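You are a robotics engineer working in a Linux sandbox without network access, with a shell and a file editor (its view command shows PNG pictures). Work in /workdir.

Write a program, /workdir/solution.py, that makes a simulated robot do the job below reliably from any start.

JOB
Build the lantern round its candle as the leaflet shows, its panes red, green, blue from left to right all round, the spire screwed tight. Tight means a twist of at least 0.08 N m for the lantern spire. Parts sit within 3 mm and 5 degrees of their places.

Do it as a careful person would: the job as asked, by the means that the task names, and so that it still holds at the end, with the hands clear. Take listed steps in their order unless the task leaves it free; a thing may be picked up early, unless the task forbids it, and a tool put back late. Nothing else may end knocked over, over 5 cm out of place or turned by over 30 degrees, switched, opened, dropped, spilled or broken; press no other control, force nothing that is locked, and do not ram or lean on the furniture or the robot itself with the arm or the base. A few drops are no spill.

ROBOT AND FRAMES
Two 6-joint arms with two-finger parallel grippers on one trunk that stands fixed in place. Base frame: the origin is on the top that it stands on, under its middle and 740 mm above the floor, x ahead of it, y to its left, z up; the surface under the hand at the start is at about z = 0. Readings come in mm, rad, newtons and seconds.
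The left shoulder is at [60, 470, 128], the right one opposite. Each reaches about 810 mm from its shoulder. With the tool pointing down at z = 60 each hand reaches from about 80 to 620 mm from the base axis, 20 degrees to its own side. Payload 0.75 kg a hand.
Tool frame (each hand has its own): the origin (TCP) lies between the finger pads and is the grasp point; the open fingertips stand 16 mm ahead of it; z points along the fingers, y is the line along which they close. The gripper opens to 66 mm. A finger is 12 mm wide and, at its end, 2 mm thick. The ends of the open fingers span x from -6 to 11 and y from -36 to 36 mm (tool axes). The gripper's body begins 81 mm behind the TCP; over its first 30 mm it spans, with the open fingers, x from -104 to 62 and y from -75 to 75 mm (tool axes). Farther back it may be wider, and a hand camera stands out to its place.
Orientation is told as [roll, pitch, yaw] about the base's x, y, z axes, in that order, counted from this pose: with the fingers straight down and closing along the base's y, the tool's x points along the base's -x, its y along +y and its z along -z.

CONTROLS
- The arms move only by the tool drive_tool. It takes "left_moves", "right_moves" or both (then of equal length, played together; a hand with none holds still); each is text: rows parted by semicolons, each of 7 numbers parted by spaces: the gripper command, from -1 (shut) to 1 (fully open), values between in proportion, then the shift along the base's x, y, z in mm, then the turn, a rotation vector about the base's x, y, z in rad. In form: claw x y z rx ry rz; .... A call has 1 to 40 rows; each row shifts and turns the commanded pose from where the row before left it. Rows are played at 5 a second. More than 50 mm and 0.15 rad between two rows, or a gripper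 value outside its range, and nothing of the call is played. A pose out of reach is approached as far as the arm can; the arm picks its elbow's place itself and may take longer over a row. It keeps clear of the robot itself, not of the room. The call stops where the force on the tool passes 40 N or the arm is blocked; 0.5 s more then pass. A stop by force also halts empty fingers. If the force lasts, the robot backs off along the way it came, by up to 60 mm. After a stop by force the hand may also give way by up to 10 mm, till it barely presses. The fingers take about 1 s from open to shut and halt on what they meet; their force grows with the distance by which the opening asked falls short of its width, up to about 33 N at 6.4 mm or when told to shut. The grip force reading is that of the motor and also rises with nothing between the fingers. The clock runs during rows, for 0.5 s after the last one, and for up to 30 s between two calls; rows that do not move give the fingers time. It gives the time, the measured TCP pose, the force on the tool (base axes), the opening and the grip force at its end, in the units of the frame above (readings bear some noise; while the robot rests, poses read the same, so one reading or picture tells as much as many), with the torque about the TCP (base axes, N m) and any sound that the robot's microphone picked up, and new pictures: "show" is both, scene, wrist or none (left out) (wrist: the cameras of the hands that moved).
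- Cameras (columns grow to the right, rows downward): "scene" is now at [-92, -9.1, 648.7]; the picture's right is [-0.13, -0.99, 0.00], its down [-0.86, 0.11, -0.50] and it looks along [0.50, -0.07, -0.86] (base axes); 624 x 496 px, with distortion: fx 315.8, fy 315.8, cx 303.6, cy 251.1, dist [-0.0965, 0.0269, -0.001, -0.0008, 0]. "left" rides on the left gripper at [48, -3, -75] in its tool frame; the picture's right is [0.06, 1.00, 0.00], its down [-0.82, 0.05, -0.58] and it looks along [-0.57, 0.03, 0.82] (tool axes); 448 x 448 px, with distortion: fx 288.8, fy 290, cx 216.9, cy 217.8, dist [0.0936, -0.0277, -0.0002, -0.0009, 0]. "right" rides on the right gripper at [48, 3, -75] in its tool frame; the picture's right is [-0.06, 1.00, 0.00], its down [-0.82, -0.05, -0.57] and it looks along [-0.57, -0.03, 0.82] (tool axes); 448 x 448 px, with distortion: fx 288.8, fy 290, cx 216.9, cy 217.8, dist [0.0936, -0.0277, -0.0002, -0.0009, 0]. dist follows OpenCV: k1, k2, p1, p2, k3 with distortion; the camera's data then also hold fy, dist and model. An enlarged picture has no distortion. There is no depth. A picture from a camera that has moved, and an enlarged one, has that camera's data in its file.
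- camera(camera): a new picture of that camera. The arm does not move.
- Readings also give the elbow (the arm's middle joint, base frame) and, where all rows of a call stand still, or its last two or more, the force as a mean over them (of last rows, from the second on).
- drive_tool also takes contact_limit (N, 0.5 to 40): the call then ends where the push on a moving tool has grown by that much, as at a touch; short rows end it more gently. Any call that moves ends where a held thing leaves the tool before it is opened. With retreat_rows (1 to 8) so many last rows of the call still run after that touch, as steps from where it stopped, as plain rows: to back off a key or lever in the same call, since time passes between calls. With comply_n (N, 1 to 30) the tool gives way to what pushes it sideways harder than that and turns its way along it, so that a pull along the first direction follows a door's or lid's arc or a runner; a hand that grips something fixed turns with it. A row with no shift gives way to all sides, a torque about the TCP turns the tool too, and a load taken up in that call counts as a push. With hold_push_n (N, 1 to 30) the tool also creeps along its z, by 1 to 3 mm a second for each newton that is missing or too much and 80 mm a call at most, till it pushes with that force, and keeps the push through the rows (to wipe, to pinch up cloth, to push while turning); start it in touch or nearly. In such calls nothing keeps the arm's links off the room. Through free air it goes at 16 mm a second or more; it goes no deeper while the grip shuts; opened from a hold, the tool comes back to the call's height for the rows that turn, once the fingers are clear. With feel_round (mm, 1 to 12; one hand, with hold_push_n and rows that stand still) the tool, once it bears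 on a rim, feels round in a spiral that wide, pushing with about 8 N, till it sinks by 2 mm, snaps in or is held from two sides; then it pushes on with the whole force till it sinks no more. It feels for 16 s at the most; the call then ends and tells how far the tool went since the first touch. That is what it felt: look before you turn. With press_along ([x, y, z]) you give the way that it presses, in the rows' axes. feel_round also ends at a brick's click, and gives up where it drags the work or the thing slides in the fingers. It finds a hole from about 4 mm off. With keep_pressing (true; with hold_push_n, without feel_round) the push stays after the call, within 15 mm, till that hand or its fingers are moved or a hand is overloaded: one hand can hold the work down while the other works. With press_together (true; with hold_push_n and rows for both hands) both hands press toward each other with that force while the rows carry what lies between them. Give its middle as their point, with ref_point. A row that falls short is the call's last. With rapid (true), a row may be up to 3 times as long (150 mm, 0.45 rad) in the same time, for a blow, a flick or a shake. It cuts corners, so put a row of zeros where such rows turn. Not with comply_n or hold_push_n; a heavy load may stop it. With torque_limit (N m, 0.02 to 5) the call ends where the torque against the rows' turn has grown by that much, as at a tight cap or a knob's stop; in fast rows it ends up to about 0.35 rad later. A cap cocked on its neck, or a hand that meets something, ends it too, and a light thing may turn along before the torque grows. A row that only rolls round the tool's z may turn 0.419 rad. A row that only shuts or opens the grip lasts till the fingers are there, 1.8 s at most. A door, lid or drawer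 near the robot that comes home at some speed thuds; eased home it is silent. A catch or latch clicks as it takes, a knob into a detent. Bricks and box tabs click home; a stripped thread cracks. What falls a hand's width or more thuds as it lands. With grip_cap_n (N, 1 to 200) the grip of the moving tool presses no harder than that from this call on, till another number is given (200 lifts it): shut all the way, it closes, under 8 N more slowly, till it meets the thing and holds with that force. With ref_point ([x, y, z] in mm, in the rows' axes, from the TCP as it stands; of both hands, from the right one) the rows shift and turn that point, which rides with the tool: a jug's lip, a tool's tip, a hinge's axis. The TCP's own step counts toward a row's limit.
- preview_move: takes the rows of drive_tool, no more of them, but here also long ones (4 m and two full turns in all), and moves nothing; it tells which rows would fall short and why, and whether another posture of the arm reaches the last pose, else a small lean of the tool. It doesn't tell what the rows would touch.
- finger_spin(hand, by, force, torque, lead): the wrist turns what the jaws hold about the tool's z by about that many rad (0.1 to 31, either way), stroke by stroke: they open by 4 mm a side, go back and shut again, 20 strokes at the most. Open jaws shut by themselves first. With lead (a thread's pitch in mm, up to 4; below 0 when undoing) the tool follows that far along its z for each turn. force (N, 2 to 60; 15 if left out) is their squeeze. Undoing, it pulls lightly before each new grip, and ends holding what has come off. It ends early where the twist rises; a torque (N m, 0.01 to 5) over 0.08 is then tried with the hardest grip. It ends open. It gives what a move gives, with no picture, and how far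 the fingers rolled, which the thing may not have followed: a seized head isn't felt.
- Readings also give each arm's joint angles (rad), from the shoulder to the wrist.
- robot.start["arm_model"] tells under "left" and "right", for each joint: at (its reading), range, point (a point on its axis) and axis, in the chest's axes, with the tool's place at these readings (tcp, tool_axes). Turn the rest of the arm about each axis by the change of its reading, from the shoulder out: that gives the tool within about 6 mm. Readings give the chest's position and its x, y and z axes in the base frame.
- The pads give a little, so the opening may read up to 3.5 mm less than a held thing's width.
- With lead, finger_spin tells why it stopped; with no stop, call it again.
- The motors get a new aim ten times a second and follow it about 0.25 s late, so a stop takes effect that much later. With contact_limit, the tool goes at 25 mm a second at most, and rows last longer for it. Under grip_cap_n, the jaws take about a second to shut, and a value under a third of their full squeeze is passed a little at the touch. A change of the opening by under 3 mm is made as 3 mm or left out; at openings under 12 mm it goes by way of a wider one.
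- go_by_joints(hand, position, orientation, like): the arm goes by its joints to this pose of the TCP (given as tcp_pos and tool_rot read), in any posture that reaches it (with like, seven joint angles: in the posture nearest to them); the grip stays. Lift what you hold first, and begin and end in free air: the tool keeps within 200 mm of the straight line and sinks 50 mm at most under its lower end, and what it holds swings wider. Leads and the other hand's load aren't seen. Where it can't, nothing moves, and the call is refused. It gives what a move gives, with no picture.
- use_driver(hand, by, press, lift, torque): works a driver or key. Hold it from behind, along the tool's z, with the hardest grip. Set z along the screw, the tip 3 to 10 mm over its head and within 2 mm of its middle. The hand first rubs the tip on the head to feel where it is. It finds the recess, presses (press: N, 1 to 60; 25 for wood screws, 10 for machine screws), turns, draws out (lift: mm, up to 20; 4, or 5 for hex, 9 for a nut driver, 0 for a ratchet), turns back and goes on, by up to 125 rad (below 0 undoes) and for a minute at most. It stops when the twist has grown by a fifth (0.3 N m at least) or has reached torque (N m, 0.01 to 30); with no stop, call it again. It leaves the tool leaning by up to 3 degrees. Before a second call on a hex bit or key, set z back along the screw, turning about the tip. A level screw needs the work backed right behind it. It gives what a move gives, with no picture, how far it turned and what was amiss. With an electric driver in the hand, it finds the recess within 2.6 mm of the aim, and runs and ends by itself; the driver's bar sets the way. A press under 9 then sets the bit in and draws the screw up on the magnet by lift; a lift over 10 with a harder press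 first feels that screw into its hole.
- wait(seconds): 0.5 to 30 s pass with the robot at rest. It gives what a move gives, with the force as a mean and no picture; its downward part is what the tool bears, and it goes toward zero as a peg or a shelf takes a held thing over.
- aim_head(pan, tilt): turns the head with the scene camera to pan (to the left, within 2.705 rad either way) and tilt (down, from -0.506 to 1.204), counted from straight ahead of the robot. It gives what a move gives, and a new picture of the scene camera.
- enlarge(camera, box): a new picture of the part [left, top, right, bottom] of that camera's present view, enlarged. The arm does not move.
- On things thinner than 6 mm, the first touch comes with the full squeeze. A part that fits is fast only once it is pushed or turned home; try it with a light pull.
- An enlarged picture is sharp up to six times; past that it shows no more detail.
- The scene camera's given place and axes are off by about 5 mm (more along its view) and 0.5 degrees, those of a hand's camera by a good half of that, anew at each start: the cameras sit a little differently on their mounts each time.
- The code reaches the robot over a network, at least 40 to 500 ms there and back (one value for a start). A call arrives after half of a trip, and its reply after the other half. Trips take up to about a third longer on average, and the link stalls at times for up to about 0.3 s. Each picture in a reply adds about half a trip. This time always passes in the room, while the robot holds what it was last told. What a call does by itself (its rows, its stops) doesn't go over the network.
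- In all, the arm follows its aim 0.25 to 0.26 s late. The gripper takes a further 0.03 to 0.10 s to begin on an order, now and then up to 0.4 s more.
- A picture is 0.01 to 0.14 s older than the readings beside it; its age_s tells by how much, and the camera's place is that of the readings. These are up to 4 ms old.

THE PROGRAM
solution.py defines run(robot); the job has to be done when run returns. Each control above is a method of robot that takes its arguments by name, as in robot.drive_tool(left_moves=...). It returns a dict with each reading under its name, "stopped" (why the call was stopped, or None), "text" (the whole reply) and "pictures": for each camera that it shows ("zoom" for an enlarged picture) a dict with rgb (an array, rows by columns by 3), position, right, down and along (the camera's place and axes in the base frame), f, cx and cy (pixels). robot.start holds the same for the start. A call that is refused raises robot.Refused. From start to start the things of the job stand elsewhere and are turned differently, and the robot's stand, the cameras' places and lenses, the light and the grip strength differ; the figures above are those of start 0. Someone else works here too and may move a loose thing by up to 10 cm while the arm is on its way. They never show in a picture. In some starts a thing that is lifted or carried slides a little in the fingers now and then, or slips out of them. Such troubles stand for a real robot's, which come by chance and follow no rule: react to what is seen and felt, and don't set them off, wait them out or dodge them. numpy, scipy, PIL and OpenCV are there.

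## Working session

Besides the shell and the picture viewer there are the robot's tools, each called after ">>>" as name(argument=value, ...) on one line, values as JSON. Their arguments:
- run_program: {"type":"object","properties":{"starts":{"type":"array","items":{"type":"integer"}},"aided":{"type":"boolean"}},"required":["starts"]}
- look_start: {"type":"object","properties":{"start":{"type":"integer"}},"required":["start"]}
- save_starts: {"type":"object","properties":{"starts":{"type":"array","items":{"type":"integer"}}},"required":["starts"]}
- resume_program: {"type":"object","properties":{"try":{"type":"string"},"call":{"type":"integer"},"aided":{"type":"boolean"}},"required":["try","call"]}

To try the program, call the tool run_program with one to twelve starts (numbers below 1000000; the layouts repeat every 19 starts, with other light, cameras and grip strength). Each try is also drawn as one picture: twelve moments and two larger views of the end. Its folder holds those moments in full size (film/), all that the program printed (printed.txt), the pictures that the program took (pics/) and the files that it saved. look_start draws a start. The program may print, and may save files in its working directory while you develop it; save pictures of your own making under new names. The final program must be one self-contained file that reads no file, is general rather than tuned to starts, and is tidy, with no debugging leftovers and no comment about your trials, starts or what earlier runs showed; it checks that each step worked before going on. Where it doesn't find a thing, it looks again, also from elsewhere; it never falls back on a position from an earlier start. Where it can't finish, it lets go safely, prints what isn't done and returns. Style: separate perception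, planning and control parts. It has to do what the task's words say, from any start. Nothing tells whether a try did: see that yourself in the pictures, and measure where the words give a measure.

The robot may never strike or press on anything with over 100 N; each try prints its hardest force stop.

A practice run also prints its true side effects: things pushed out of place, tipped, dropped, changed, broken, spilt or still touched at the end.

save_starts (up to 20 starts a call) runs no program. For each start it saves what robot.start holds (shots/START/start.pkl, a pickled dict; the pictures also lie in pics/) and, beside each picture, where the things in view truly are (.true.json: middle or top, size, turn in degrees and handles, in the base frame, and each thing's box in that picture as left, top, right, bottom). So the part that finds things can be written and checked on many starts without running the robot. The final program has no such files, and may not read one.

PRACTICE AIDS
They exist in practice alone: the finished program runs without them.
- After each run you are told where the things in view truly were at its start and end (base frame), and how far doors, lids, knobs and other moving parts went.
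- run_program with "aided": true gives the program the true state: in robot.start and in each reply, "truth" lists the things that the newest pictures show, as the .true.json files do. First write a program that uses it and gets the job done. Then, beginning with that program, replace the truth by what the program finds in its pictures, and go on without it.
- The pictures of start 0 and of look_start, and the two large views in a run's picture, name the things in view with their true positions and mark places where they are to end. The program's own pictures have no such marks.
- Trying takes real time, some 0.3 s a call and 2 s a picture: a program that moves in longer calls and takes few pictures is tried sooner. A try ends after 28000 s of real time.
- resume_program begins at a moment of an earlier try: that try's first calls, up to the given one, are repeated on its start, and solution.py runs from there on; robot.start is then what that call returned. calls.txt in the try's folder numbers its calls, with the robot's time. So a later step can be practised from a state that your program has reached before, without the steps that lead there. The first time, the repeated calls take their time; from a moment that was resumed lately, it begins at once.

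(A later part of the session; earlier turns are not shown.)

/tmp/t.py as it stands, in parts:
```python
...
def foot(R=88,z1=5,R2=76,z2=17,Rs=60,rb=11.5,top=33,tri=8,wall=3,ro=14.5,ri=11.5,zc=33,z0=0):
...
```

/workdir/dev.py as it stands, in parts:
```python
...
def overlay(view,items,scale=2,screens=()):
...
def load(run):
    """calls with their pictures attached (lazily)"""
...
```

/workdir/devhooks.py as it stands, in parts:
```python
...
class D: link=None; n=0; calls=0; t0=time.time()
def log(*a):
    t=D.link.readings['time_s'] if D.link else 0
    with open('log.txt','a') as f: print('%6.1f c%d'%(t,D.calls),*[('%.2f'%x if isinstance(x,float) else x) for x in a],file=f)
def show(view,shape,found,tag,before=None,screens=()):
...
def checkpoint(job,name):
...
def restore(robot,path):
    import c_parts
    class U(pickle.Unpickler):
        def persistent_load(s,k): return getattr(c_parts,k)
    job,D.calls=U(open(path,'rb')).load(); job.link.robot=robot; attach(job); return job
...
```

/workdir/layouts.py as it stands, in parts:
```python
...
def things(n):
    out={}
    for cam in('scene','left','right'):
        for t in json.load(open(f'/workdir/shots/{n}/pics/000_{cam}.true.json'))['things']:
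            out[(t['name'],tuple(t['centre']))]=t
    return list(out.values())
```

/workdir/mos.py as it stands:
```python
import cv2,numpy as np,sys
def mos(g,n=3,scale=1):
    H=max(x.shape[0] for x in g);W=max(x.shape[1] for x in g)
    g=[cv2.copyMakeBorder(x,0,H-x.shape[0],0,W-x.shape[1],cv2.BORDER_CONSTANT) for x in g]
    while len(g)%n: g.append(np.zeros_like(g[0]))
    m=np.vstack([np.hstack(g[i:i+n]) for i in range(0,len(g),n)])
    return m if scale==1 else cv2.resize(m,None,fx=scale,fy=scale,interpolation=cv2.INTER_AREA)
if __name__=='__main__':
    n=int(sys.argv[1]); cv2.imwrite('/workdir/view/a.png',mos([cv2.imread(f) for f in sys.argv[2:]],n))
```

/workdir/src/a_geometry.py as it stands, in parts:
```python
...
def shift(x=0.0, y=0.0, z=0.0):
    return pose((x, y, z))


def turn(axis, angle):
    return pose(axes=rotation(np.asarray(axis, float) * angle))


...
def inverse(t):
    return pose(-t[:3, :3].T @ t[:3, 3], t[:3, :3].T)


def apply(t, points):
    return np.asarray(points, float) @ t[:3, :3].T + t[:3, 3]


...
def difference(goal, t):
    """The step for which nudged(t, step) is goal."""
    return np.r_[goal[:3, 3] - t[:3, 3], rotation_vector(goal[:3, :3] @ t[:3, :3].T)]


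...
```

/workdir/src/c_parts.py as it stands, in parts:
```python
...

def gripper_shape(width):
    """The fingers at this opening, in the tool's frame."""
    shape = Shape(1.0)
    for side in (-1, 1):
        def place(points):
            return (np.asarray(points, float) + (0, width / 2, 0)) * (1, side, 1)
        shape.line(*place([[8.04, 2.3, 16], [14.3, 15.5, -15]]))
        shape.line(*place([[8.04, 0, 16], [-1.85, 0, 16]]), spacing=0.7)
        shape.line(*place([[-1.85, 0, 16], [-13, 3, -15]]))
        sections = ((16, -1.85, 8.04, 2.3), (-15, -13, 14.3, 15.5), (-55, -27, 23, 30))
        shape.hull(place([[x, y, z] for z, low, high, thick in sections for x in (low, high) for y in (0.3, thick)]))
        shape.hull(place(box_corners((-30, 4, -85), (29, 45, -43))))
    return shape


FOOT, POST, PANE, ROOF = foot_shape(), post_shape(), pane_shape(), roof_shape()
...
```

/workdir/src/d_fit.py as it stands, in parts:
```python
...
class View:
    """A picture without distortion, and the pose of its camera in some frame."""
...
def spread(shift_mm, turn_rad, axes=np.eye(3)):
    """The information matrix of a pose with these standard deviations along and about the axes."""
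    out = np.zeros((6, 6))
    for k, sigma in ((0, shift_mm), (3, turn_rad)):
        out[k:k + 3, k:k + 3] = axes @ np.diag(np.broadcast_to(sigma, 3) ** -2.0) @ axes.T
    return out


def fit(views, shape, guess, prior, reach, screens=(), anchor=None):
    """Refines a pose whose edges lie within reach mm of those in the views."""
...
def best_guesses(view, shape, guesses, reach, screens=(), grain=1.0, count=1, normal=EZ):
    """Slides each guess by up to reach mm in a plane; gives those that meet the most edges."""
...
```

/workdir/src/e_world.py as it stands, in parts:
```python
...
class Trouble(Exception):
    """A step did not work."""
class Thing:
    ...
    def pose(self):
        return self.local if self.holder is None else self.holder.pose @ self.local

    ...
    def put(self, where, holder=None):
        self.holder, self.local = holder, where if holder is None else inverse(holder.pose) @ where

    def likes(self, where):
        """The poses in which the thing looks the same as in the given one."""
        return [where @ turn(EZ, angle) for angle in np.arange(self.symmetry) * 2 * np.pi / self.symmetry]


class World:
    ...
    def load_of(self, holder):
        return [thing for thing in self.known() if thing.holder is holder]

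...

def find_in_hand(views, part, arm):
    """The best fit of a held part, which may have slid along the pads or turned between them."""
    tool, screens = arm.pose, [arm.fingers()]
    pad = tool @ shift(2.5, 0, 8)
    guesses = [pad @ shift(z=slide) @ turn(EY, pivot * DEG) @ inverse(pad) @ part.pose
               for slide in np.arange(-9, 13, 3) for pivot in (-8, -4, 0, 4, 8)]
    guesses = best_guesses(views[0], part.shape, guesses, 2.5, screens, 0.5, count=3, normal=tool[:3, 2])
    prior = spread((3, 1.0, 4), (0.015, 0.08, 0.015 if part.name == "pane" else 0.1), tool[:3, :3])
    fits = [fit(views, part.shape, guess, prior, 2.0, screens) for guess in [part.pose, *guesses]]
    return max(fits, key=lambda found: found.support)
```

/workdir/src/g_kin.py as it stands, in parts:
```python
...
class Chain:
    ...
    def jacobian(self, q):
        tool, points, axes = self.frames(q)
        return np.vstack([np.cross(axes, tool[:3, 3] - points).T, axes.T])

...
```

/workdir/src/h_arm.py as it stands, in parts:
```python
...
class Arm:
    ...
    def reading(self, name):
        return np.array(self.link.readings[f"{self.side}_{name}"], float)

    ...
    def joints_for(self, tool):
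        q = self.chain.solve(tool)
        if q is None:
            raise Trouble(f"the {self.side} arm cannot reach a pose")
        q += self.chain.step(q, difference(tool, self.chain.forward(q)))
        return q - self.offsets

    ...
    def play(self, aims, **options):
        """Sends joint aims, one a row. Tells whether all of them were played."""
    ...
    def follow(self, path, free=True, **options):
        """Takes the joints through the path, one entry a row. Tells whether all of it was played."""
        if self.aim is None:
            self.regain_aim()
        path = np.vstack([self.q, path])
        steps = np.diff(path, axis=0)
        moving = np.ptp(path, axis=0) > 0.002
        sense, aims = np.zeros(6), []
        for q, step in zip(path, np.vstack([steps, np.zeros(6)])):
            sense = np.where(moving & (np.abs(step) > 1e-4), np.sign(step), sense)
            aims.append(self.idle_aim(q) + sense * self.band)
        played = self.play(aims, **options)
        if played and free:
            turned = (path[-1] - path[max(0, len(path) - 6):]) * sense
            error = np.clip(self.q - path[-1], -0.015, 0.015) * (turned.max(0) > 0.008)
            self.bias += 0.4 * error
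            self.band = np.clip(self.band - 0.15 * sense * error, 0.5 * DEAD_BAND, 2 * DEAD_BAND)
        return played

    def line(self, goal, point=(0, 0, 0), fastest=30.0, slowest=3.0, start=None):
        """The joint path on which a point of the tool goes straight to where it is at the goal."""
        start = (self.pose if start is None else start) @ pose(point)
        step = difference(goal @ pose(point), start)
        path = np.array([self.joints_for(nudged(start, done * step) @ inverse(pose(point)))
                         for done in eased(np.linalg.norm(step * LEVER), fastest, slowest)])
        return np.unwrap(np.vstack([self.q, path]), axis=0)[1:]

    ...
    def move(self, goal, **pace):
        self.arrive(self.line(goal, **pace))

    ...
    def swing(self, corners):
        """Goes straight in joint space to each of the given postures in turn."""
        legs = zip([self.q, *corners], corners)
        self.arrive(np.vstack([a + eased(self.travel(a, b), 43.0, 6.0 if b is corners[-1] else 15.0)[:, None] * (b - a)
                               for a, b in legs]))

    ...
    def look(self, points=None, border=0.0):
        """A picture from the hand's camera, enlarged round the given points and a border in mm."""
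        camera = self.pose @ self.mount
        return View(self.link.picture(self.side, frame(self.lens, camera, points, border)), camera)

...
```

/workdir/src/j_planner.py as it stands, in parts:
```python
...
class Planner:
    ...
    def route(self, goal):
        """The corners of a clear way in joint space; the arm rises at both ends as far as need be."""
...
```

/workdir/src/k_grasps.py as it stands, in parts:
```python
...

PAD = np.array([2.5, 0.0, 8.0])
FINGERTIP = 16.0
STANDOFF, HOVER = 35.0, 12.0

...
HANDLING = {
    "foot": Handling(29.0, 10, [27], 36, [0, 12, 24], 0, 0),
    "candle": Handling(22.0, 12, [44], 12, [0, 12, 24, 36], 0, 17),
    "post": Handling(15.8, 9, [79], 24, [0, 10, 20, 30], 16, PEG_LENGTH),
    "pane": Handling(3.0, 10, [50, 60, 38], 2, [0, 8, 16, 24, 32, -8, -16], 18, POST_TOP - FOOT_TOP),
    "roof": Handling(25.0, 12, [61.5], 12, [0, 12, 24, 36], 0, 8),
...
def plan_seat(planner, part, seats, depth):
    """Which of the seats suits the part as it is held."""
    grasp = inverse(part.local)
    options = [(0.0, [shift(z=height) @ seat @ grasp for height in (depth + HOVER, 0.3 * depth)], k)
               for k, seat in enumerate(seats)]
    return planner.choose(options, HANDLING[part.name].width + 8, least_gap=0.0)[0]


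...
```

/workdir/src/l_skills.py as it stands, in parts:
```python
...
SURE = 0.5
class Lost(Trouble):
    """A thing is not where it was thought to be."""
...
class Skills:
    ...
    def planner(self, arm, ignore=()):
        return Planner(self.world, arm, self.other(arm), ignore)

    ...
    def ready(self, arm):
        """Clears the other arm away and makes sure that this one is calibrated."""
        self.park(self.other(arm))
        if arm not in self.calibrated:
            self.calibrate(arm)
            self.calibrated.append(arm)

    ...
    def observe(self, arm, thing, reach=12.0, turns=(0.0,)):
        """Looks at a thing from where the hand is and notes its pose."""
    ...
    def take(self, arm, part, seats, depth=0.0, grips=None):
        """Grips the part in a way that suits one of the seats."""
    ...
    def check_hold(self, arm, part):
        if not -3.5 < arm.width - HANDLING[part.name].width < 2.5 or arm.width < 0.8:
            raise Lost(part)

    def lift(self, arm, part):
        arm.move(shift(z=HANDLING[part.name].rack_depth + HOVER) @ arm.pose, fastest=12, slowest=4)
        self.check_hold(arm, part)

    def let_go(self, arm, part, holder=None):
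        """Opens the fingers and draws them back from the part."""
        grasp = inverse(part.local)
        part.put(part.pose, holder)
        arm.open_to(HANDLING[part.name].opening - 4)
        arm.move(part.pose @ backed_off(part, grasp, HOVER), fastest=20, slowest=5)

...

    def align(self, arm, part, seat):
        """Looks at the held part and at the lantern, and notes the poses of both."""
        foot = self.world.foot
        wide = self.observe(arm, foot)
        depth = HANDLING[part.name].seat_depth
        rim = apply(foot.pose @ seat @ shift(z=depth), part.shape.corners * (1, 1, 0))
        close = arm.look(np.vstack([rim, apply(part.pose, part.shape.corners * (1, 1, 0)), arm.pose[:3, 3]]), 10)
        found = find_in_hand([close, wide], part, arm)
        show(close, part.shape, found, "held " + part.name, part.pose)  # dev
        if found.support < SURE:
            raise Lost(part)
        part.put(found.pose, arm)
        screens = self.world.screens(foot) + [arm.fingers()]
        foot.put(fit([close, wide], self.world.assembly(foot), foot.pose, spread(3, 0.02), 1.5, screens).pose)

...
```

>>> run_program(starts=[0], aided=true)

```text
start 0: the program ran to its end; ended at 239 s after 126 calls; force stops 0; side effects: none; picture: runs/018_start0/film.png
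truly, at the start (base frame, mm): lantern foot middle [207.0, 67.0, 17.0], turned -107.0 degrees; candle stub middle [135.0, -138.0, 30.0], turned -128.0 degrees; lantern post middle [204.0, 327.0, 66.0], turned 15.0 degrees; lantern post middle [219.0, 269.0, 66.0], turned 15.0 degrees; lantern post middle [234.0, 211.0, 66.0], turned 15.0 degrees; lantern post middle [262.0, 343.0, 66.0], turned 15.0 degrees; lantern post middle [277.0, 285.0, 66.0], turned 15.0 degrees; lantern post middle [292.0, 227.0, 66.0], turned 15.0 degrees; red pane middle [219.0, -301.0, 57.0], turned -124.0 degrees; green pane middle [231.0, -408.0, 57.0], turned -124.0 degrees; blue pane middle [264.0, -233.0, 57.0], turned -124.0 degrees; red pane middle [322.0, -271.0, 57.0], turned -124.0 degrees; green pane middle [173.0, -369.0, 57.0], turned -124.0 degrees; blue pane middle [277.0, -340.0, 57.0], turned -124.0 degrees; lantern roof middle [499.0, -228.0, 40.0], turned 82.0 degrees; lantern spire middle [79.0, 208.0, 14.0], turned -166.0 degrees
truly, at the end (base frame, mm): lantern foot middle [170.0, -11.0, 17.0], turned -122.0 degrees; candle stub middle [135.0, -138.0, 30.0], turned -128.0 degrees; lantern post middle [119.0, 21.0, 73.0], turned 28.0 degrees; lantern post middle [66.0, -55.0, 23.0], turned 117.0 degrees; lantern post middle [168.0, -71.0, 73.0], turned 27.0 degrees; lantern post middle [172.0, 49.0, 73.0], turned -31.0 degrees; lantern post middle [223.0, 18.0, 73.0], turned 28.0 degrees; lantern post middle [221.0, -42.0, 73.0], turned -31.0 degrees; red pane middle [219.0, -301.0, 57.0], turned -124.0 degrees; green pane middle [231.0, -408.0, 57.0], turned -124.0 degrees; blue pane middle [264.0, -233.0, 57.0], turned -124.0 degrees; red pane middle [322.0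, -271.0, 57.0], turned -124.0 degrees; green pane middle [173.0, -369.0, 57.0], turned -124.0 degrees; blue pane middle [277.0, -340.0, 57.0], turned -124.0 degrees; lantern roof middle [499.0, -228.0, 40.0], turned 82.0 degrees; lantern spire middle [79.0, 208.0, 14.0], turned -166.0 degrees
```

```bash
cd /workdir && cat runs/018_start0/log.txt
```

```text
   8.3 c6 [1] calibration sup 0.96 n 837 
  13.2 c9 [2] calibration sup 0.90 n 820 
  20.0 c11 [3] calibration sup 0.93 n 799 
  28.6 c13 [4] calibration sup 0.98 n 885 
  28.6 c13 calibrated left [ -1.99  -1.58   1.63  23.24 -15.3   30.62] misfit 0.67
  28.6 c13 site [165. -20.   0.]
  34.0 c15 [5] foot sup 0.93 n 516 [-0.17 -0.1   0.06  0.12  0.2   0.04]
  36.8 c16 at foot [ 0.92  0.57 -1.07  0.17  0.01 -0.06] tilt 0.36
  38.1 c17 width 30.80
  42.4 c18 dragged [ 9.13  5.01 -6.14  0.92 -0.59  0.35] [ 1.3 10.9 -5.4] 31.00
  45.1 c21 [6] foot sup 0.95 n 408 [-4.71  2.65 -0.32  0.22  0.1   9.17]
  56.5 c25 [7] calibration sup 0.97 n 859 
  61.3 c28 [8] calibration sup 0.93 n 821 
  68.0 c30 [9] calibration sup 0.93 n 824 
  76.5 c32 [10] calibration sup 0.99 n 888 
  76.5 c32 calibrated right [  9.69  -4.62   7.44 -52.96   2.78  13.02] misfit 0.58
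  76.5 c32 CHECKPOINT cal call 32
  88.6 c35 [11] post sup 0.98 n 231 [ 1.69 -1.19 -0.44  0.36  0.08 -0.54]
  91.8 c36 at post [-0.68 -1.41 -0.8   0.02 -0.36 -0.33] tilt 9.71
  92.9 c37 width 14.40
  97.7 c40 [12] foot sup 0.98 n 290 [-0.52  2.65  0.53 -0.23 -0.08  0.28]
  97.7 c41 [13] held post sup 0.95 n 337 [ 0.09  1.3   2.    0.34 -0.23  0.38]
 100.1 c42   over [-0.06  1.03 14.01]
 101.5 c43   over [-0.62  0.8  17.41]
 103.2 c44   in [-0.62  0.21  8.22] [ 1.1 -6.9  1.6]
 104.6 c45   seated [-0.16 -1.84 -0.07] [ 1.2 -3.6 10.6]
 111.0 c49 [14] post sup 0.87 n 197 [ 0.88 -1.99  0.27  0.48  0.37 -0.58]
 114.4 c50 at post [ 1.14 -0.16 -0.62  0.33  0.07 -0.3 ] tilt 9.11
 115.7 c51 width 14.60
 120.3 c54 [15] foot sup 0.93 n 413 [-0.57 -0.11  0.41  0.26  0.13  0.05]
 120.3 c55 [16] held post sup 0.88 n 291 [-0.49 -0.44  0.87 -0.92  0.48 -0.43]
 122.6 c56   over [ 2.75  0.4  20.7 ]
 123.9 c57   over [ 0.05  0.68 17.79]
 125.5 c58   in [-0.9   1.18 10.19] [ 0.6 -3.9  1.4]
 126.9 c59   seated [-0.25  0.11 -0.1 ] [ 1.4 -5.7 10.9]
 133.3 c63 [17] post sup 0.93 n 219 [ 1.59 -1.44 -0.06  0.28  0.03 -0.64]
 136.8 c65 [18] post sup 0.86 n 230 [-0.11  0.01 -0.56 -0.04 -0.15  0.29]
 140.0 c66 at post [ 0.32  0.7  -1.93  0.65  0.64  0.23] tilt 1.02
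 141.2 c67 width 14.60
 146.3 c70 [19] foot sup 0.94 n 565 [ 0.14 -0.05  0.11  0.11 -0.06 -0.03]
 146.3 c71 [20] held post sup 0.51 n 190 [ 1.21  0.61  1.94 -0.34  0.32  1.07]
 148.7 c72   over [-0.75 -2.82 30.34]
 150.4 c73   over [-1.16 -3.55 27.15]
 152.6 c74   in [-1.13 -3.26 13.23] [-2.4 -2.9 18.2]
 154.2 c76 [21] foot sup 0.92 n 524 [-0.06 -0.24 -0.36  0.01  0.01 -0.03]
 154.2 c77 [22] held post sup 0.60 n 211 [ 7.04  1.08  6.33  0.91 -4.67  2.02]
 157.3 c78   over [-2.63 -2.14 19.05]
 158.5 c79   over [ 2.85  1.59 20.67]
 160.3 c80   in [-3.15 -1.3   1.93] [-1.  -3.9 13.6]
 161.6 c81   seated [-2.71 -1.43  1.86] [-2.  -4.   7.8]
 168.7 c85 [23] post sup 0.90 n 241 [ 2.51 -4.28 -0.16 -0.04 -0.08 -0.54]
 171.9 c86 at post [-1.18  1.11 -5.82  0.6   0.81 -0.03] tilt 0.92
 173.0 c87 width 14.60
 177.8 c90 [24] foot sup 0.89 n 441 [-0.01  0.47 -0.14  0.28 -0.13  0.04]
 177.8 c91 [25] held post sup 0.84 n 270 [ 1.43  0.16  6.14 -0.11 -0.96  1.23]
 180.3 c92   over [ 0.28  0.12 16.89]
 182.0 c93   in [ 0.28 -0.08  7.39] [ 1.2 -2.6  2.2]
 183.4 c94   seated [ 0.58 -0.4  -0.6 ] [ 2.2 -4.4 13.8]
 189.9 c98 [26] post sup 0.95 n 224 [ 2.44 -3.22 -0.16  0.21  0.   -0.21]
 193.4 c100 [27] post sup 0.87 n 231 [-0.38 -0.02 -0.18 -0.08 -0.05  0.48]
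 196.6 c101 at post [-0.1   0.64 -0.95  0.09  0.21  0.6 ] tilt 0.28
 197.8 c102 width 14.60
 202.8 c105 [28] foot sup 0.94 n 563 [ 0.02 -0.29  0.2  -0.51  0.2   0.03]
 202.8 c106 [29] held post sup 0.87 n 290 [ 0.37 -0.48  1.11 -0.58 -0.08  0.44]
 205.1 c107   over [ 0.94  0.28 20.65]
 206.9 c108   in [0.13 0.04 8.36] [ 1.2 -2.8  1.6]
 208.4 c109   seated [ 0.36  0.12 -0.13] [-0.5 -1.7 10.3]
 215.1 c113 [30] post sup 0.93 n 218 [ 1.97 -3.66 -0.13  0.21  0.02  0.33]
 218.2 c114 at post [ 0.47  1.07 -1.48 -0.09  0.1   0.42] tilt 0.16
 219.5 c115 width 14.60
 224.5 c118 [31] foot sup 0.96 n 510 [ 0.08  0.01  0.19 -0.37 -0.19  0.  ]
 224.5 c119 [32] held post sup 0.90 n 267 [-0.86 -1.05  2.28 -0.13  0.58 -1.33]
 227.0 c120   over [ 0.42  1.07 20.36]
 228.1 c121   over [-0.56  1.06 16.96]
 229.7 c122   in [-0.51  0.36  7.57] [ 0.1 -3.3  3.1]
 231.2 c123   seated [-0.41 -0.28  0.09] [ 0.7 -2.   8.3]
 238.7 c126 CHECKPOINT posts call 126
```

```bash
cd /workdir && d=runs/018_start0; python3 mos.py 3 $d/ov/019.jpg $d/ov/020.jpg $d/ov/021.jpg $d/ov/022.jpg $d/film/07* $d/film/11*; ls $d/film
```

```text
00_0s.png
01_20s.png
02_42s.png
03_57s.png
04_85s.png
05_98s.png
06_117s.png
07_133s.png
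08_157s.png
09_178s.png
10_215s.png
11_239s.png
```

View /workdir/view/a.png

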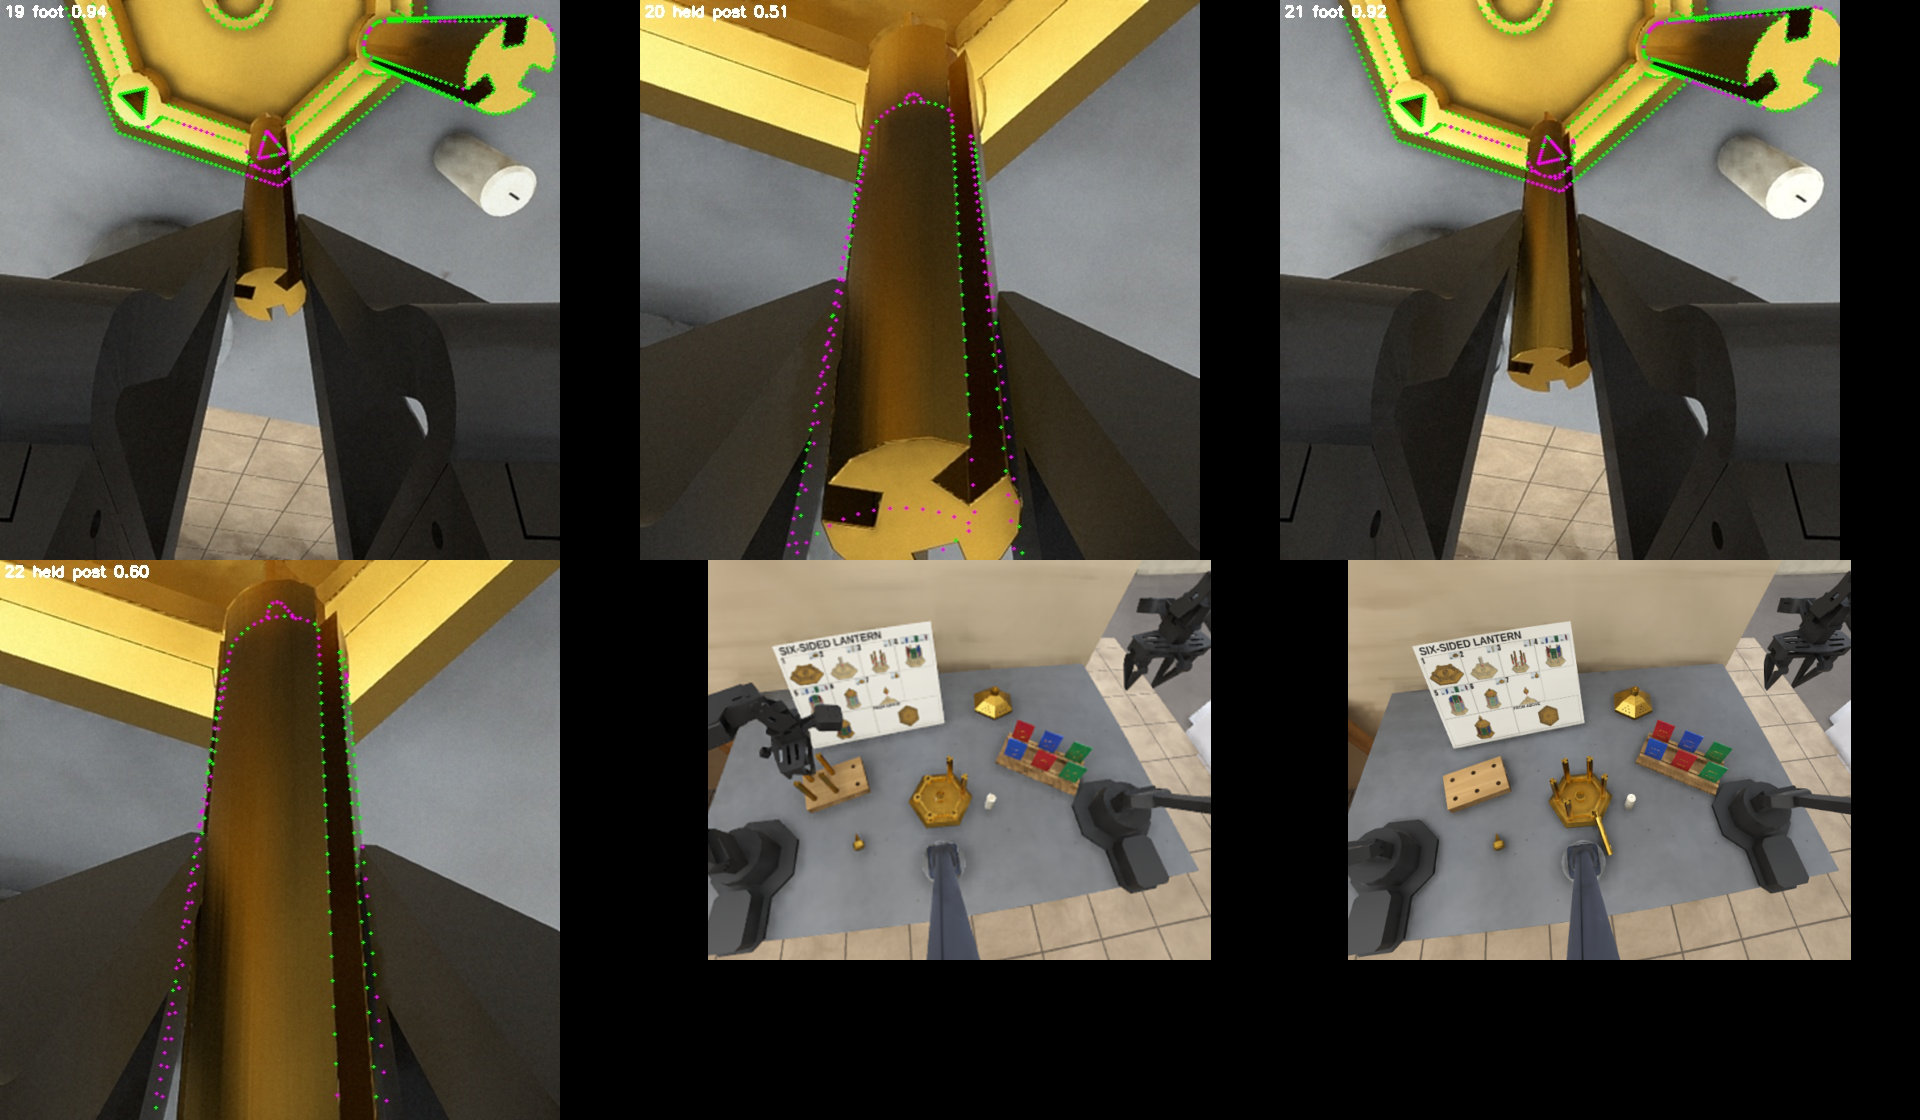

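```bash
cd /workdir && cat > replay.py <<'E'
"""dev: rebuilds views and world from the ov/*.pkl files"""
import sys,pickle,glob,time; sys.path[:0]=['/workdir','/workdir/src']
from e_world import *
import dev
from mos import mos
np.set_printoptions(precision=2,suppress=True,linewidth=200); DD=np.array([1,1,1,57.3,57.3,57.3])
class FakeArm:
    def __init__(s,p,w): s.pose,s.width=p,w
    def fingers(s,margin=1.0): return gripper_shape(s.width),s.pose,margin
def rundir(run,start=None): return sorted(glob.glob(f'/workdir/runs/{run:03d}_start{"*" if start is None else start}'))[0]
def shot(run,n,start=None):
    d=pickle.load(open(f'{rundir(run,start)}/ov/{n:03d}.pkl','rb'))
    v=View(dict(rgb=cv2.imdecode(d['rgb'],1),f=d['f'],cx=d['cx'],cy=d['cy']),d['camera'])
    W=World(); arms=[FakeArm(*t) for t in d['tools']]
    for t,(name,p,local,h) in zip(W.things,d['things']):
        t.local=local; t.holder=None if h is None else arms[h[1]] if isinstance(h,tuple) else W.things[h]
    arm=min(arms,key=lambda a:np.linalg.norm(a.pose[:3,3]-v.eye))
    return v,W,arm,d
E
cat > t10.py <<'E'
from replay import *
ims=[]
for n in (13,16,20,22,25,29,32):
    c,W,arm,d=shot(18,n); w=shot(18,n-1)[0]; part=W.load_of(arm)[0]
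    t=time.time(); f=find_in_hand([c,w],part,arm)
    print(n,'%.2f'%f.support,f.count,difference(inverse(arm.pose)@f.pose,part.local)*DD,(inverse(arm.pose)@f.pose)[:3,3],'%.1fs'%(time.time()-t))
    if n in(20,22): ims+=[dev.overlay(x,[(POST,f.pose)],1.25,[arm.fingers()]) for x in(c,w)]
cv2.imwrite('view/a.png',mos(ims,4))
E
python3 - <<'E'
p='/workdir/src/e_world.py'; s=open(p).read()
i=s.index('def find_in_hand')
s=s[:i]+'''def find_in_hand(views, part, arm):
    """The best fit of a held part, which may have slid along the pads or turned between them."""
    tool, screens = arm.pose, [arm.fingers()]
    pad = tool @ pose(PAD)
    prior = spread((3, 1.0, 4), (0.015, 0.08, 0.015 if part.name == "pane" else 0.1), tool[:3, :3])
    best = fit(views, part.shape, part.pose, prior, 2.0, screens)
    for slides, pivots in ((np.arange(-6, 13, 2), (-3, 0, 3)), (np.arange(-30, 31, 2.5), np.arange(-16, 17, 4))):
        guesses = [pad @ turn(EY, pivot * DEG) @ inverse(pad) @ part.pose @ shift(z=-slide)
                   for slide in slides for pivot in pivots]
        for view in views:
            for guess in best_guesses(view, part.shape, guesses, 3.0, screens, 0.7, 2, part.pose[:3, 2]):
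                best = max(best, fit(views, part.shape, guess, prior, 2.0, screens), key=lambda found: found.support)
        if best.support > 0.8:
            break
    return best
'''
open(p,'w').write(s)
p='/workdir/src/c_parts.py'; s=open(p).read()
s=s.replace('def gripper_shape(width):','PAD, FINGERTIP = np.array([2.5, 0.0, 8.0]), 16.0\n\n\ndef gripper_shape(width):')
open(p,'w').write(s)
p='/workdir/src/k_grasps.py'; s=open(p).read()
s=s.replace('PAD = np.array([2.5, 0.0, 8.0])\nFINGERTIP = 16.0\n','')
open(p,'w').write(s)
E
python3 t10.py
```

```text
13 0.95 337 [ 0.75  0.68 -2.16 -0.42  0.2  -0.32] [16.97  0.68 83.64] 0.2s
16 0.88 291 [-0.6  -0.47 -0.78  0.51 -0.94  0.35] [15.61 -0.47 85.02] 0.2s
20 0.58 226 [-6.83  1.42 17.04 -0.38 -1.17 -5.44] [ -4.33   1.42 104.04] 0.9s
22 0.85 290 [12.91 -0.53 -3.43  0.84 11.37 -2.53] [16.71 -0.85 81.61] 0.9s
25 0.85 272 [ 0.6   1.29 -6.12 -0.94  0.18 -1.23] [ 3.1   1.29 80.88] 0.2s
29 0.87 290 [-0.33  0.5  -1.11 -0.24 -0.53 -0.44] [ 2.17  0.5  85.89] 0.2s
32 0.90 266 [-1.28 -0.51 -2.25  0.53 -0.29  1.32] [ 1.22 -0.51 84.75] 0.2s
```

View /workdir/view/a.png

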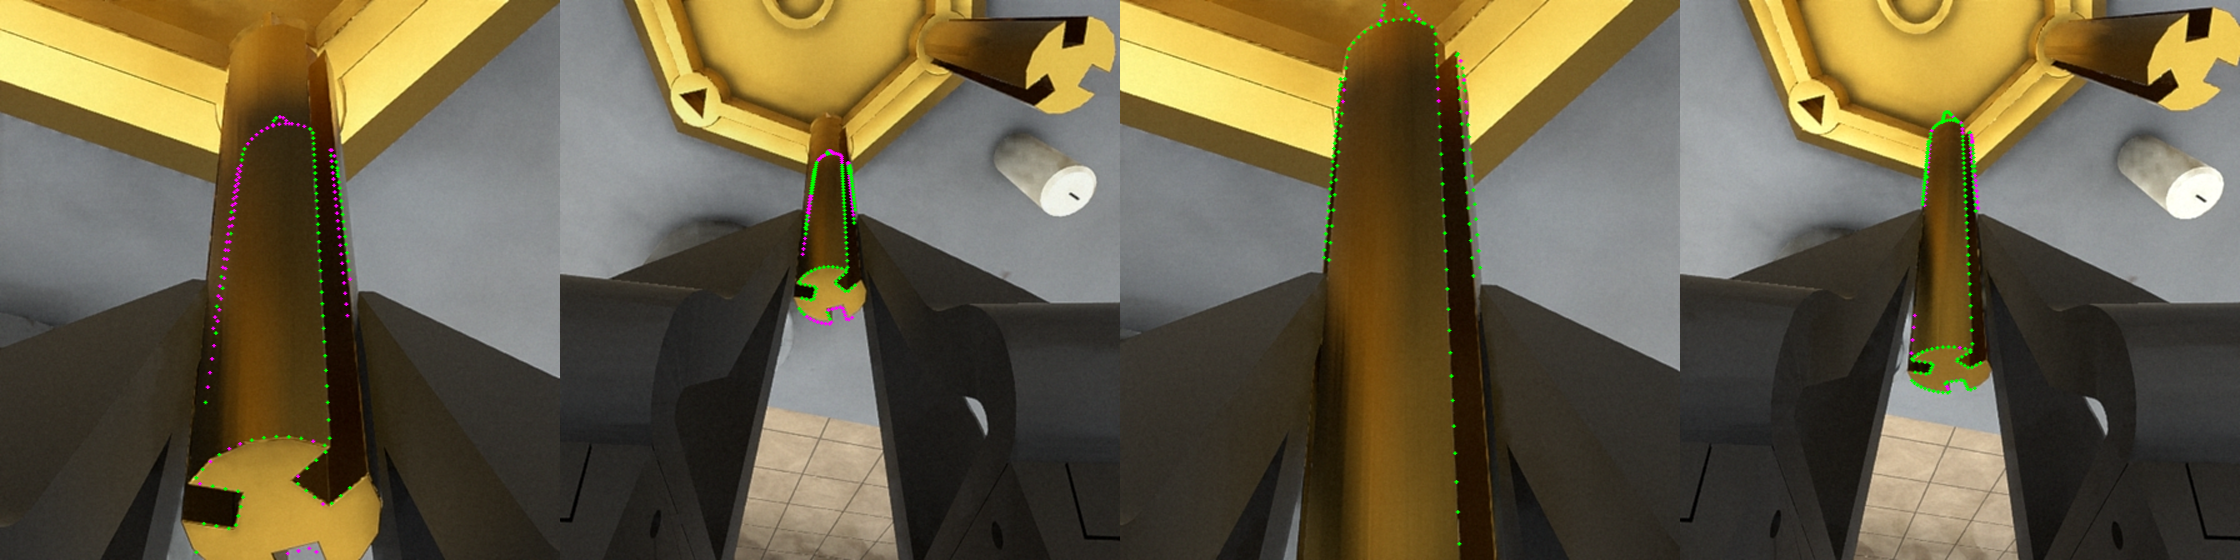

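```bash
cd /workdir && cat > t11.py <<'E'
from replay import *
c,W,arm,d=shot(18,20); w=shot(18,19)[0]; part=W.load_of(arm)[0]
tool=arm.pose; pad=tool@pose(PAD); sc=[arm.fingers()]
prior = spread((3, 1.0, 4), (0.015, 0.08, 0.1), tool[:3, :3]); R=[]
for sl in np.arange(-5,25,2.5):
  for pv in np.arange(-4,24,2):
    for dx in(-3,0,3):
      g=pad@shift(dx)@turn(EY,pv*DEG)@inverse(pad)@part.pose@shift(z=-sl)
      f=fit([w],POST,g,prior,2,sc); R.append((f.support,sl,pv,dx,f))
R.sort(key=lambda r:-r[0])
for r in R[:8]: print('%.2f'%r[0],r[1:4],difference(inverse(tool)@r[4].pose,part.local)*DD)
f=fit([c,w],POST,R[0][4].pose,prior,2,sc); print(f.support,apply(inverse(tool)@f.pose,[[0,0,0],[0,0,112]]))
cv2.imwrite('view/a.png',mos([dev.overlay(x,[(POST,f.pose)],1.25,sc) for x in(c,w)],2))
E
python3 t11.py
```

```text
0.87 (np.float64(17.5), np.int64(6), -3) [10.17 -1.32 13.96  0.53  6.57 -5.99]
0.86 (np.float64(12.5), np.int64(6), 0) [10.25 -1.25 13.77  0.49  6.54 -6.14]
0.86 (np.float64(15.0), np.int64(6), 0) [10.25 -1.25 13.8   0.49  6.55 -6.12]
0.86 (np.float64(17.5), np.int64(8), -3) [10.24 -1.25 13.82  0.49  6.55 -6.11]
0.85 (np.float64(10.0), np.int64(4), 3) [10.26 -1.25 13.75  0.49  6.53 -6.17]
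0.85 (np.float64(7.5), np.int64(4), 3) [10.26 -1.25 13.73  0.49  6.52 -6.17]
0.83 (np.float64(20.0), np.int64(8), -3) [11.9  -1.27 13.3   0.41  7.27 -7.14]
0.82 (np.float64(12.5), np.int64(8), 0) [11.92 -1.26 13.22  0.41  7.25 -7.21]
0.7927107061503417 [[ 12.83  -1.07 100.33]
 [  0.4    0.49 -10.96]]
```

View /workdir/view/a.png

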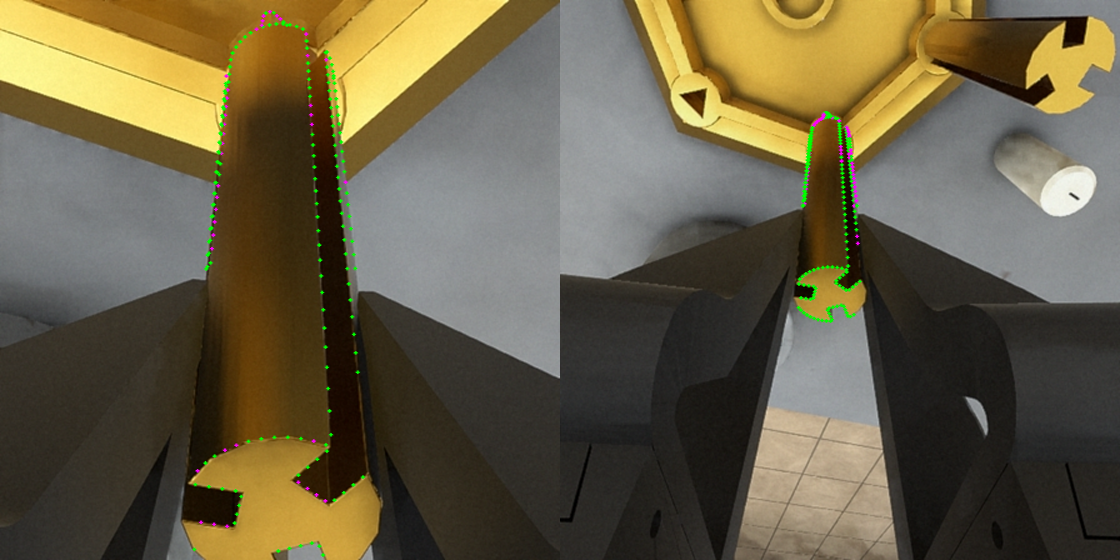

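```bash
cd /workdir
python3 - <<'E'
p='/workdir/src/e_world.py'; s=open(p).read()
i=s.index('def find_in_hand')
s=s[:i]+'''def find_in_hand(view, part, arm):
    """The best fit of a held part, which may have slid along the pads or turned between them."""
    tool, screens = arm.pose, [arm.fingers()]
    pad = tool @ pose(PAD)
    prior = spread((3, 1.0, 4), (0.015, 0.08, 0.015 if part.name == "pane" else 0.1), tool[:3, :3])
    fits = []
    for slides, pivots in (((0, -4, 4, 8, 12), (0, -4, 4)), (np.arange(-26, 31, 4), np.arange(-18, 19, 4))):
        fits += [fit([view], part.shape, pad @ turn(EY, pivot * DEG) @ inverse(pad) @ part.pose @ shift(z=-slide),
                     prior, 2.5, screens) for slide in slides for pivot in pivots]
        best = max(fits, key=lambda found: found.support)
        if best.support > 0.8:
            break
    return fit([view], part.shape, best.pose, prior, 1.0, screens)
'''
open(p,'w').write(s)
E
cat > t10.py <<'E'
from replay import *
ims=[]
for n in (13,16,20,22,25,29,32):
  for k in(0,1):
    c,W,arm,d=shot(18,n); w=shot(18,n-k)[0]; part=W.load_of(arm)[0]
    t=time.time(); f=find_in_hand(w,part,arm)
    print(n,'%.2f'%f.support,f.count,difference(inverse(arm.pose)@f.pose,part.local)*DD,(inverse(arm.pose)@f.pose)[:3,3],'%.1fs'%(time.time()-t),w.size,w.f)
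E
python3 t10.py
```

```text
13 0.97 139 [ 1.05  0.64 -3.62 -0.42  0.66 -0.69] [17.27  0.64 82.18] 0.1s [448 448] 681.5
13 0.94 196 [ 0.82  0.59 -2.22 -0.37  0.19 -0.19] [17.04  0.59 83.58] 0.2s [448 448] 350.0
16 0.85 129 [-1.24 -0.47  2.08  0.31 -2.93 -0.21] [14.98 -0.47 87.88] 0.1s [448 448] 709.0
16 0.95 186 [-0.61 -0.47 -0.68  0.47 -0.89  0.13] [15.61 -0.47 85.12] 0.2s [448 448] 417.5
20 0.82 173 [10.32 -1.08 13.28  0.46  6.39 -6.92] [ 12.82  -1.08 100.28] 1.5s [448 448] 832.5
20 0.86 197 [10.26 -1.26 13.78  0.5   6.55 -6.18] [ 12.76  -1.26 100.78] 0.2s [448 448] 301.8
22 0.91 121 [13.11 -0.52 -4.4   0.83 11.57 -2.76] [16.91 -0.84 80.65] 1.6s [448 448] 853.0
22 0.76 158 [15.37 -0.68 -3.88  0.82 12.69 -2.97] [19.18 -1.   81.17] 1.7s [448 448] 301.8
25 0.89 112 [ 1.12  1.26 -7.61 -0.89  0.76 -1.63] [ 3.62  1.26 79.39] 0.2s [448 448] 858.3
25 0.89 169 [ 0.66  1.15 -6.35 -0.87  0.08 -1.44] [ 3.16  1.15 80.65] 0.2s [448 448] 337.7
29 0.81 116 [-0.31  0.51 -1.39 -0.23 -0.61 -0.82] [ 2.19  0.51 85.61] 0.2s [448 448] 837.6
29 0.86 164 [-0.27  0.4  -1.01 -0.21 -0.46 -0.19] [ 2.23  0.4  85.99] 0.2s [448 448] 359.3
32 0.96 115 [-1.2  -0.51 -2.61  0.57 -0.29  1.01] [ 1.3  -0.51 84.39] 0.2s [448 448] 827.4
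32 0.92 162 [-1.2  -0.56 -2.07  0.49 -0.14  0.84] [ 1.3  -0.56 84.93] 0.2s [448 448] 344.3
```

```bash
cd /workdir && python3 - <<'E'
p='/workdir/src/h_arm.py'; s=open(p).read()
s=s.replace('''        played = self.play(aims, **options)
''','''        played = self.play(aims, **options)
        lag_log(self, path, aims, sense, free and played)  # dev
''')
s=s.replace('from e_world import *\n','from e_world import *\nfrom devhooks import *  # dev\n')
open(p,'w').write(s)
p='/workdir/devhooks.py'; s=open(p).read()
s+='''
def lag_log(arm,path,aims,sense,free):
    with open('lag.pkl','ab') as f: pickle.dump(dict(side=arm.side,path=path,aims=np.array(aims),sense=sense,free=free,q=arm.q,load=[t.name for t in D.job.world.load_of(arm)],jz=arm.chain.jacobian(arm.q)[2],call=D.calls,F=arm.reading('force')),f)
'''
open(p,'w').write(s)
p='/workdir/src/l_skills.py'; s=open(p).read()
i=s.index('    def align(')
s=s[:i]+'''    def check_grip(self, arm, part, view=None):
        """Looks at the held part and notes how it lies in the fingers."""
        self.check_hold(arm, part)
        view = view or arm.look(apply(part.pose, part.shape.corners), 12)
        found = find_in_hand(view, part, arm)
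        show(view, part.shape, found, "held " + part.name, part.pose)  # dev
        if found.support < SURE:
            raise Lost(part)
        part.put(found.pose, arm)

    def align(self, arm, part, seat):
        """Holds the part well over its seat and looks at both. Gives the seat, turned as suits the hold."""
        seats, depth = part.likes(seat), HANDLING[part.name].seat_depth
        k = plan_seat(self.planner(arm), part, [self.world.foot.pose @ seat for seat in seats], depth)
        if k is None:
            raise Trouble(f"the {part.name} cannot be set in as it is held")
        over = arm.joints_for(self.tool_for(part, seats[k], depth + HOVER))
        arm.swing(self.planner(arm).route(over + (0, -0.03, 0, 0, 0, 0)))
        self.check_grip(arm, part)
        self.observe(arm, self.world.foot)
        return seats[k]

    def tool_for(self, part, seat, height):
        return self.world.foot.pose @ shift(z=height) @ seat @ inverse(part.local)

    def offset(self, part, seat):
        """Where the part's origin is, seen from its seat."""
        return (inverse(self.world.foot.pose @ seat) @ part.pose)[:3, 3]

    def insert(self, arm, part, seat):
        depth = HANDLING[part.name].seat_depth
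        for attempt in range(6):
            seat = self.align(arm, part, seat)
            tip = part.local[:3, 3]
            for height in (8, 5, 3):
                arm.move(self.tool_for(part, seat, depth + height), point=tip, fastest=8, slowest=2)
                log("  over", self.offset(part, seat))  # dev
                if np.linalg.norm(self.offset(part, seat)[:2]) < 1.0:
                    break
            arm.follow(arm.line(self.tool_for(part, seat, depth - 7), tip, 3, 2), free=False)
            log("  in", self.offset(part, seat), arm.reading("force"))  # dev
            if self.offset(part, seat)[2] < depth - 3.5:
                arm.follow(arm.line(self.tool_for(part, seat, -1.0), tip, 5, 3), free=False)
                self.check_grip(arm, part)
                log("  seated", self.offset(part, seat), arm.reading("force"))  # dev
                if np.abs(self.offset(part, seat)).max() < 4:
                    break
            arm.follow(arm.line(shift(z=depth + HOVER - self.offset(part, seat)[2]) @ arm.pose, fastest=8), free=False)
        else:
            raise Trouble(f"the {part.name} does not go in")
        self.let_go(arm, part, self.world.foot)
        part.local = seat
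'''
open(p,'w').write(s)
E
cat > solution.py <<'E'
import sys; sys.path[:0]=['/workdir','/workdir/src']
from l_skills import *
def run(robot):
    job=restore(robot,'/workdir/runs/018_start0/ck/cal.pkl'); W=job.world; L,R=job.arms
    job.ready(L)
    for seat in sorted(SOCKETS,key=lambda s:-np.linalg.norm(apply(W.foot.pose,s[:3,3])-L.chain.shoulder)):
        post=min(W.load_of(W.post_rack),key=lambda p:np.linalg.norm(p.middle-W.foot.middle))
        job.take(L,post,post.likes(W.foot.pose@seat),16); job.lift(L,post); job.insert(L,post,seat)
    job.ready(R); checkpoint(job,'posts')
E
python3 -c "import solution"
```

```text
(no output)
```

>>> resume_program(try="018_start0", call=32, aided=true)

```text
start 0: the program ran to its end; ended at 240 s after 96 calls; force stops 0; side effects: none; picture: runs/019_start0/film.png
truly, at the start (base frame, mm): lantern foot middle [207.0, 67.0, 17.0], turned -107.0 degrees; candle stub middle [135.0, -138.0, 30.0], turned -128.0 degrees; lantern post middle [204.0, 327.0, 66.0], turned 15.0 degrees; lantern post middle [219.0, 269.0, 66.0], turned 15.0 degrees; lantern post middle [234.0, 211.0, 66.0], turned 15.0 degrees; lantern post middle [262.0, 343.0, 66.0], turned 15.0 degrees; lantern post middle [277.0, 285.0, 66.0], turned 15.0 degrees; lantern post middle [292.0, 227.0, 66.0], turned 15.0 degrees; red pane middle [219.0, -301.0, 57.0], turned -124.0 degrees; green pane middle [231.0, -408.0, 57.0], turned -124.0 degrees; blue pane middle [264.0, -233.0, 57.0], turned -124.0 degrees; red pane middle [322.0, -271.0, 57.0], turned -124.0 degrees; green pane middle [173.0, -369.0, 57.0], turned -124.0 degrees; blue pane middle [277.0, -340.0, 57.0], turned -124.0 degrees; lantern roof middle [499.0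, -228.0, 40.0], turned 82.0 degrees; lantern spire middle [79.0, 208.0, 14.0], turned -166.0 degrees
truly, at the end (base frame, mm): lantern foot middle [170.0, -11.0, 17.0], turned -122.0 degrees; candle stub middle [135.0, -138.0, 30.0], turned -128.0 degrees; lantern post middle [118.0, 21.0, 73.0], turned 28.0 degrees; lantern post middle [117.0, -39.0, 73.0], turned -32.0 degrees; lantern post middle [167.0, -70.0, 73.0], turned 28.0 degrees; lantern post middle [172.0, 49.0, 73.0], turned -31.0 degrees; lantern post middle [223.0, 17.0, 73.0], turned 28.0 degrees; lantern post middle [221.0, -42.0, 73.0], turned -31.0 degrees; red pane middle [219.0, -301.0, 57.0], turned -124.0 degrees; green pane middle [231.0, -408.0, 57.0], turned -124.0 degrees; blue pane middle [264.0, -233.0, 57.0], turned -124.0 degrees; red pane middle [322.0, -271.0, 57.0], turned -124.0 degrees; green pane middle [173.0, -369.0, 57.0], turned -124.0 degrees; blue pane middle [277.0, -340.0, 57.0], turned -124.0 degrees; lantern roof middle [499.0, -228.0, 40.0], turned 82.0 degrees; lantern spire middle [79.0, 208.0, 14.0], turned -166.0 degrees
```

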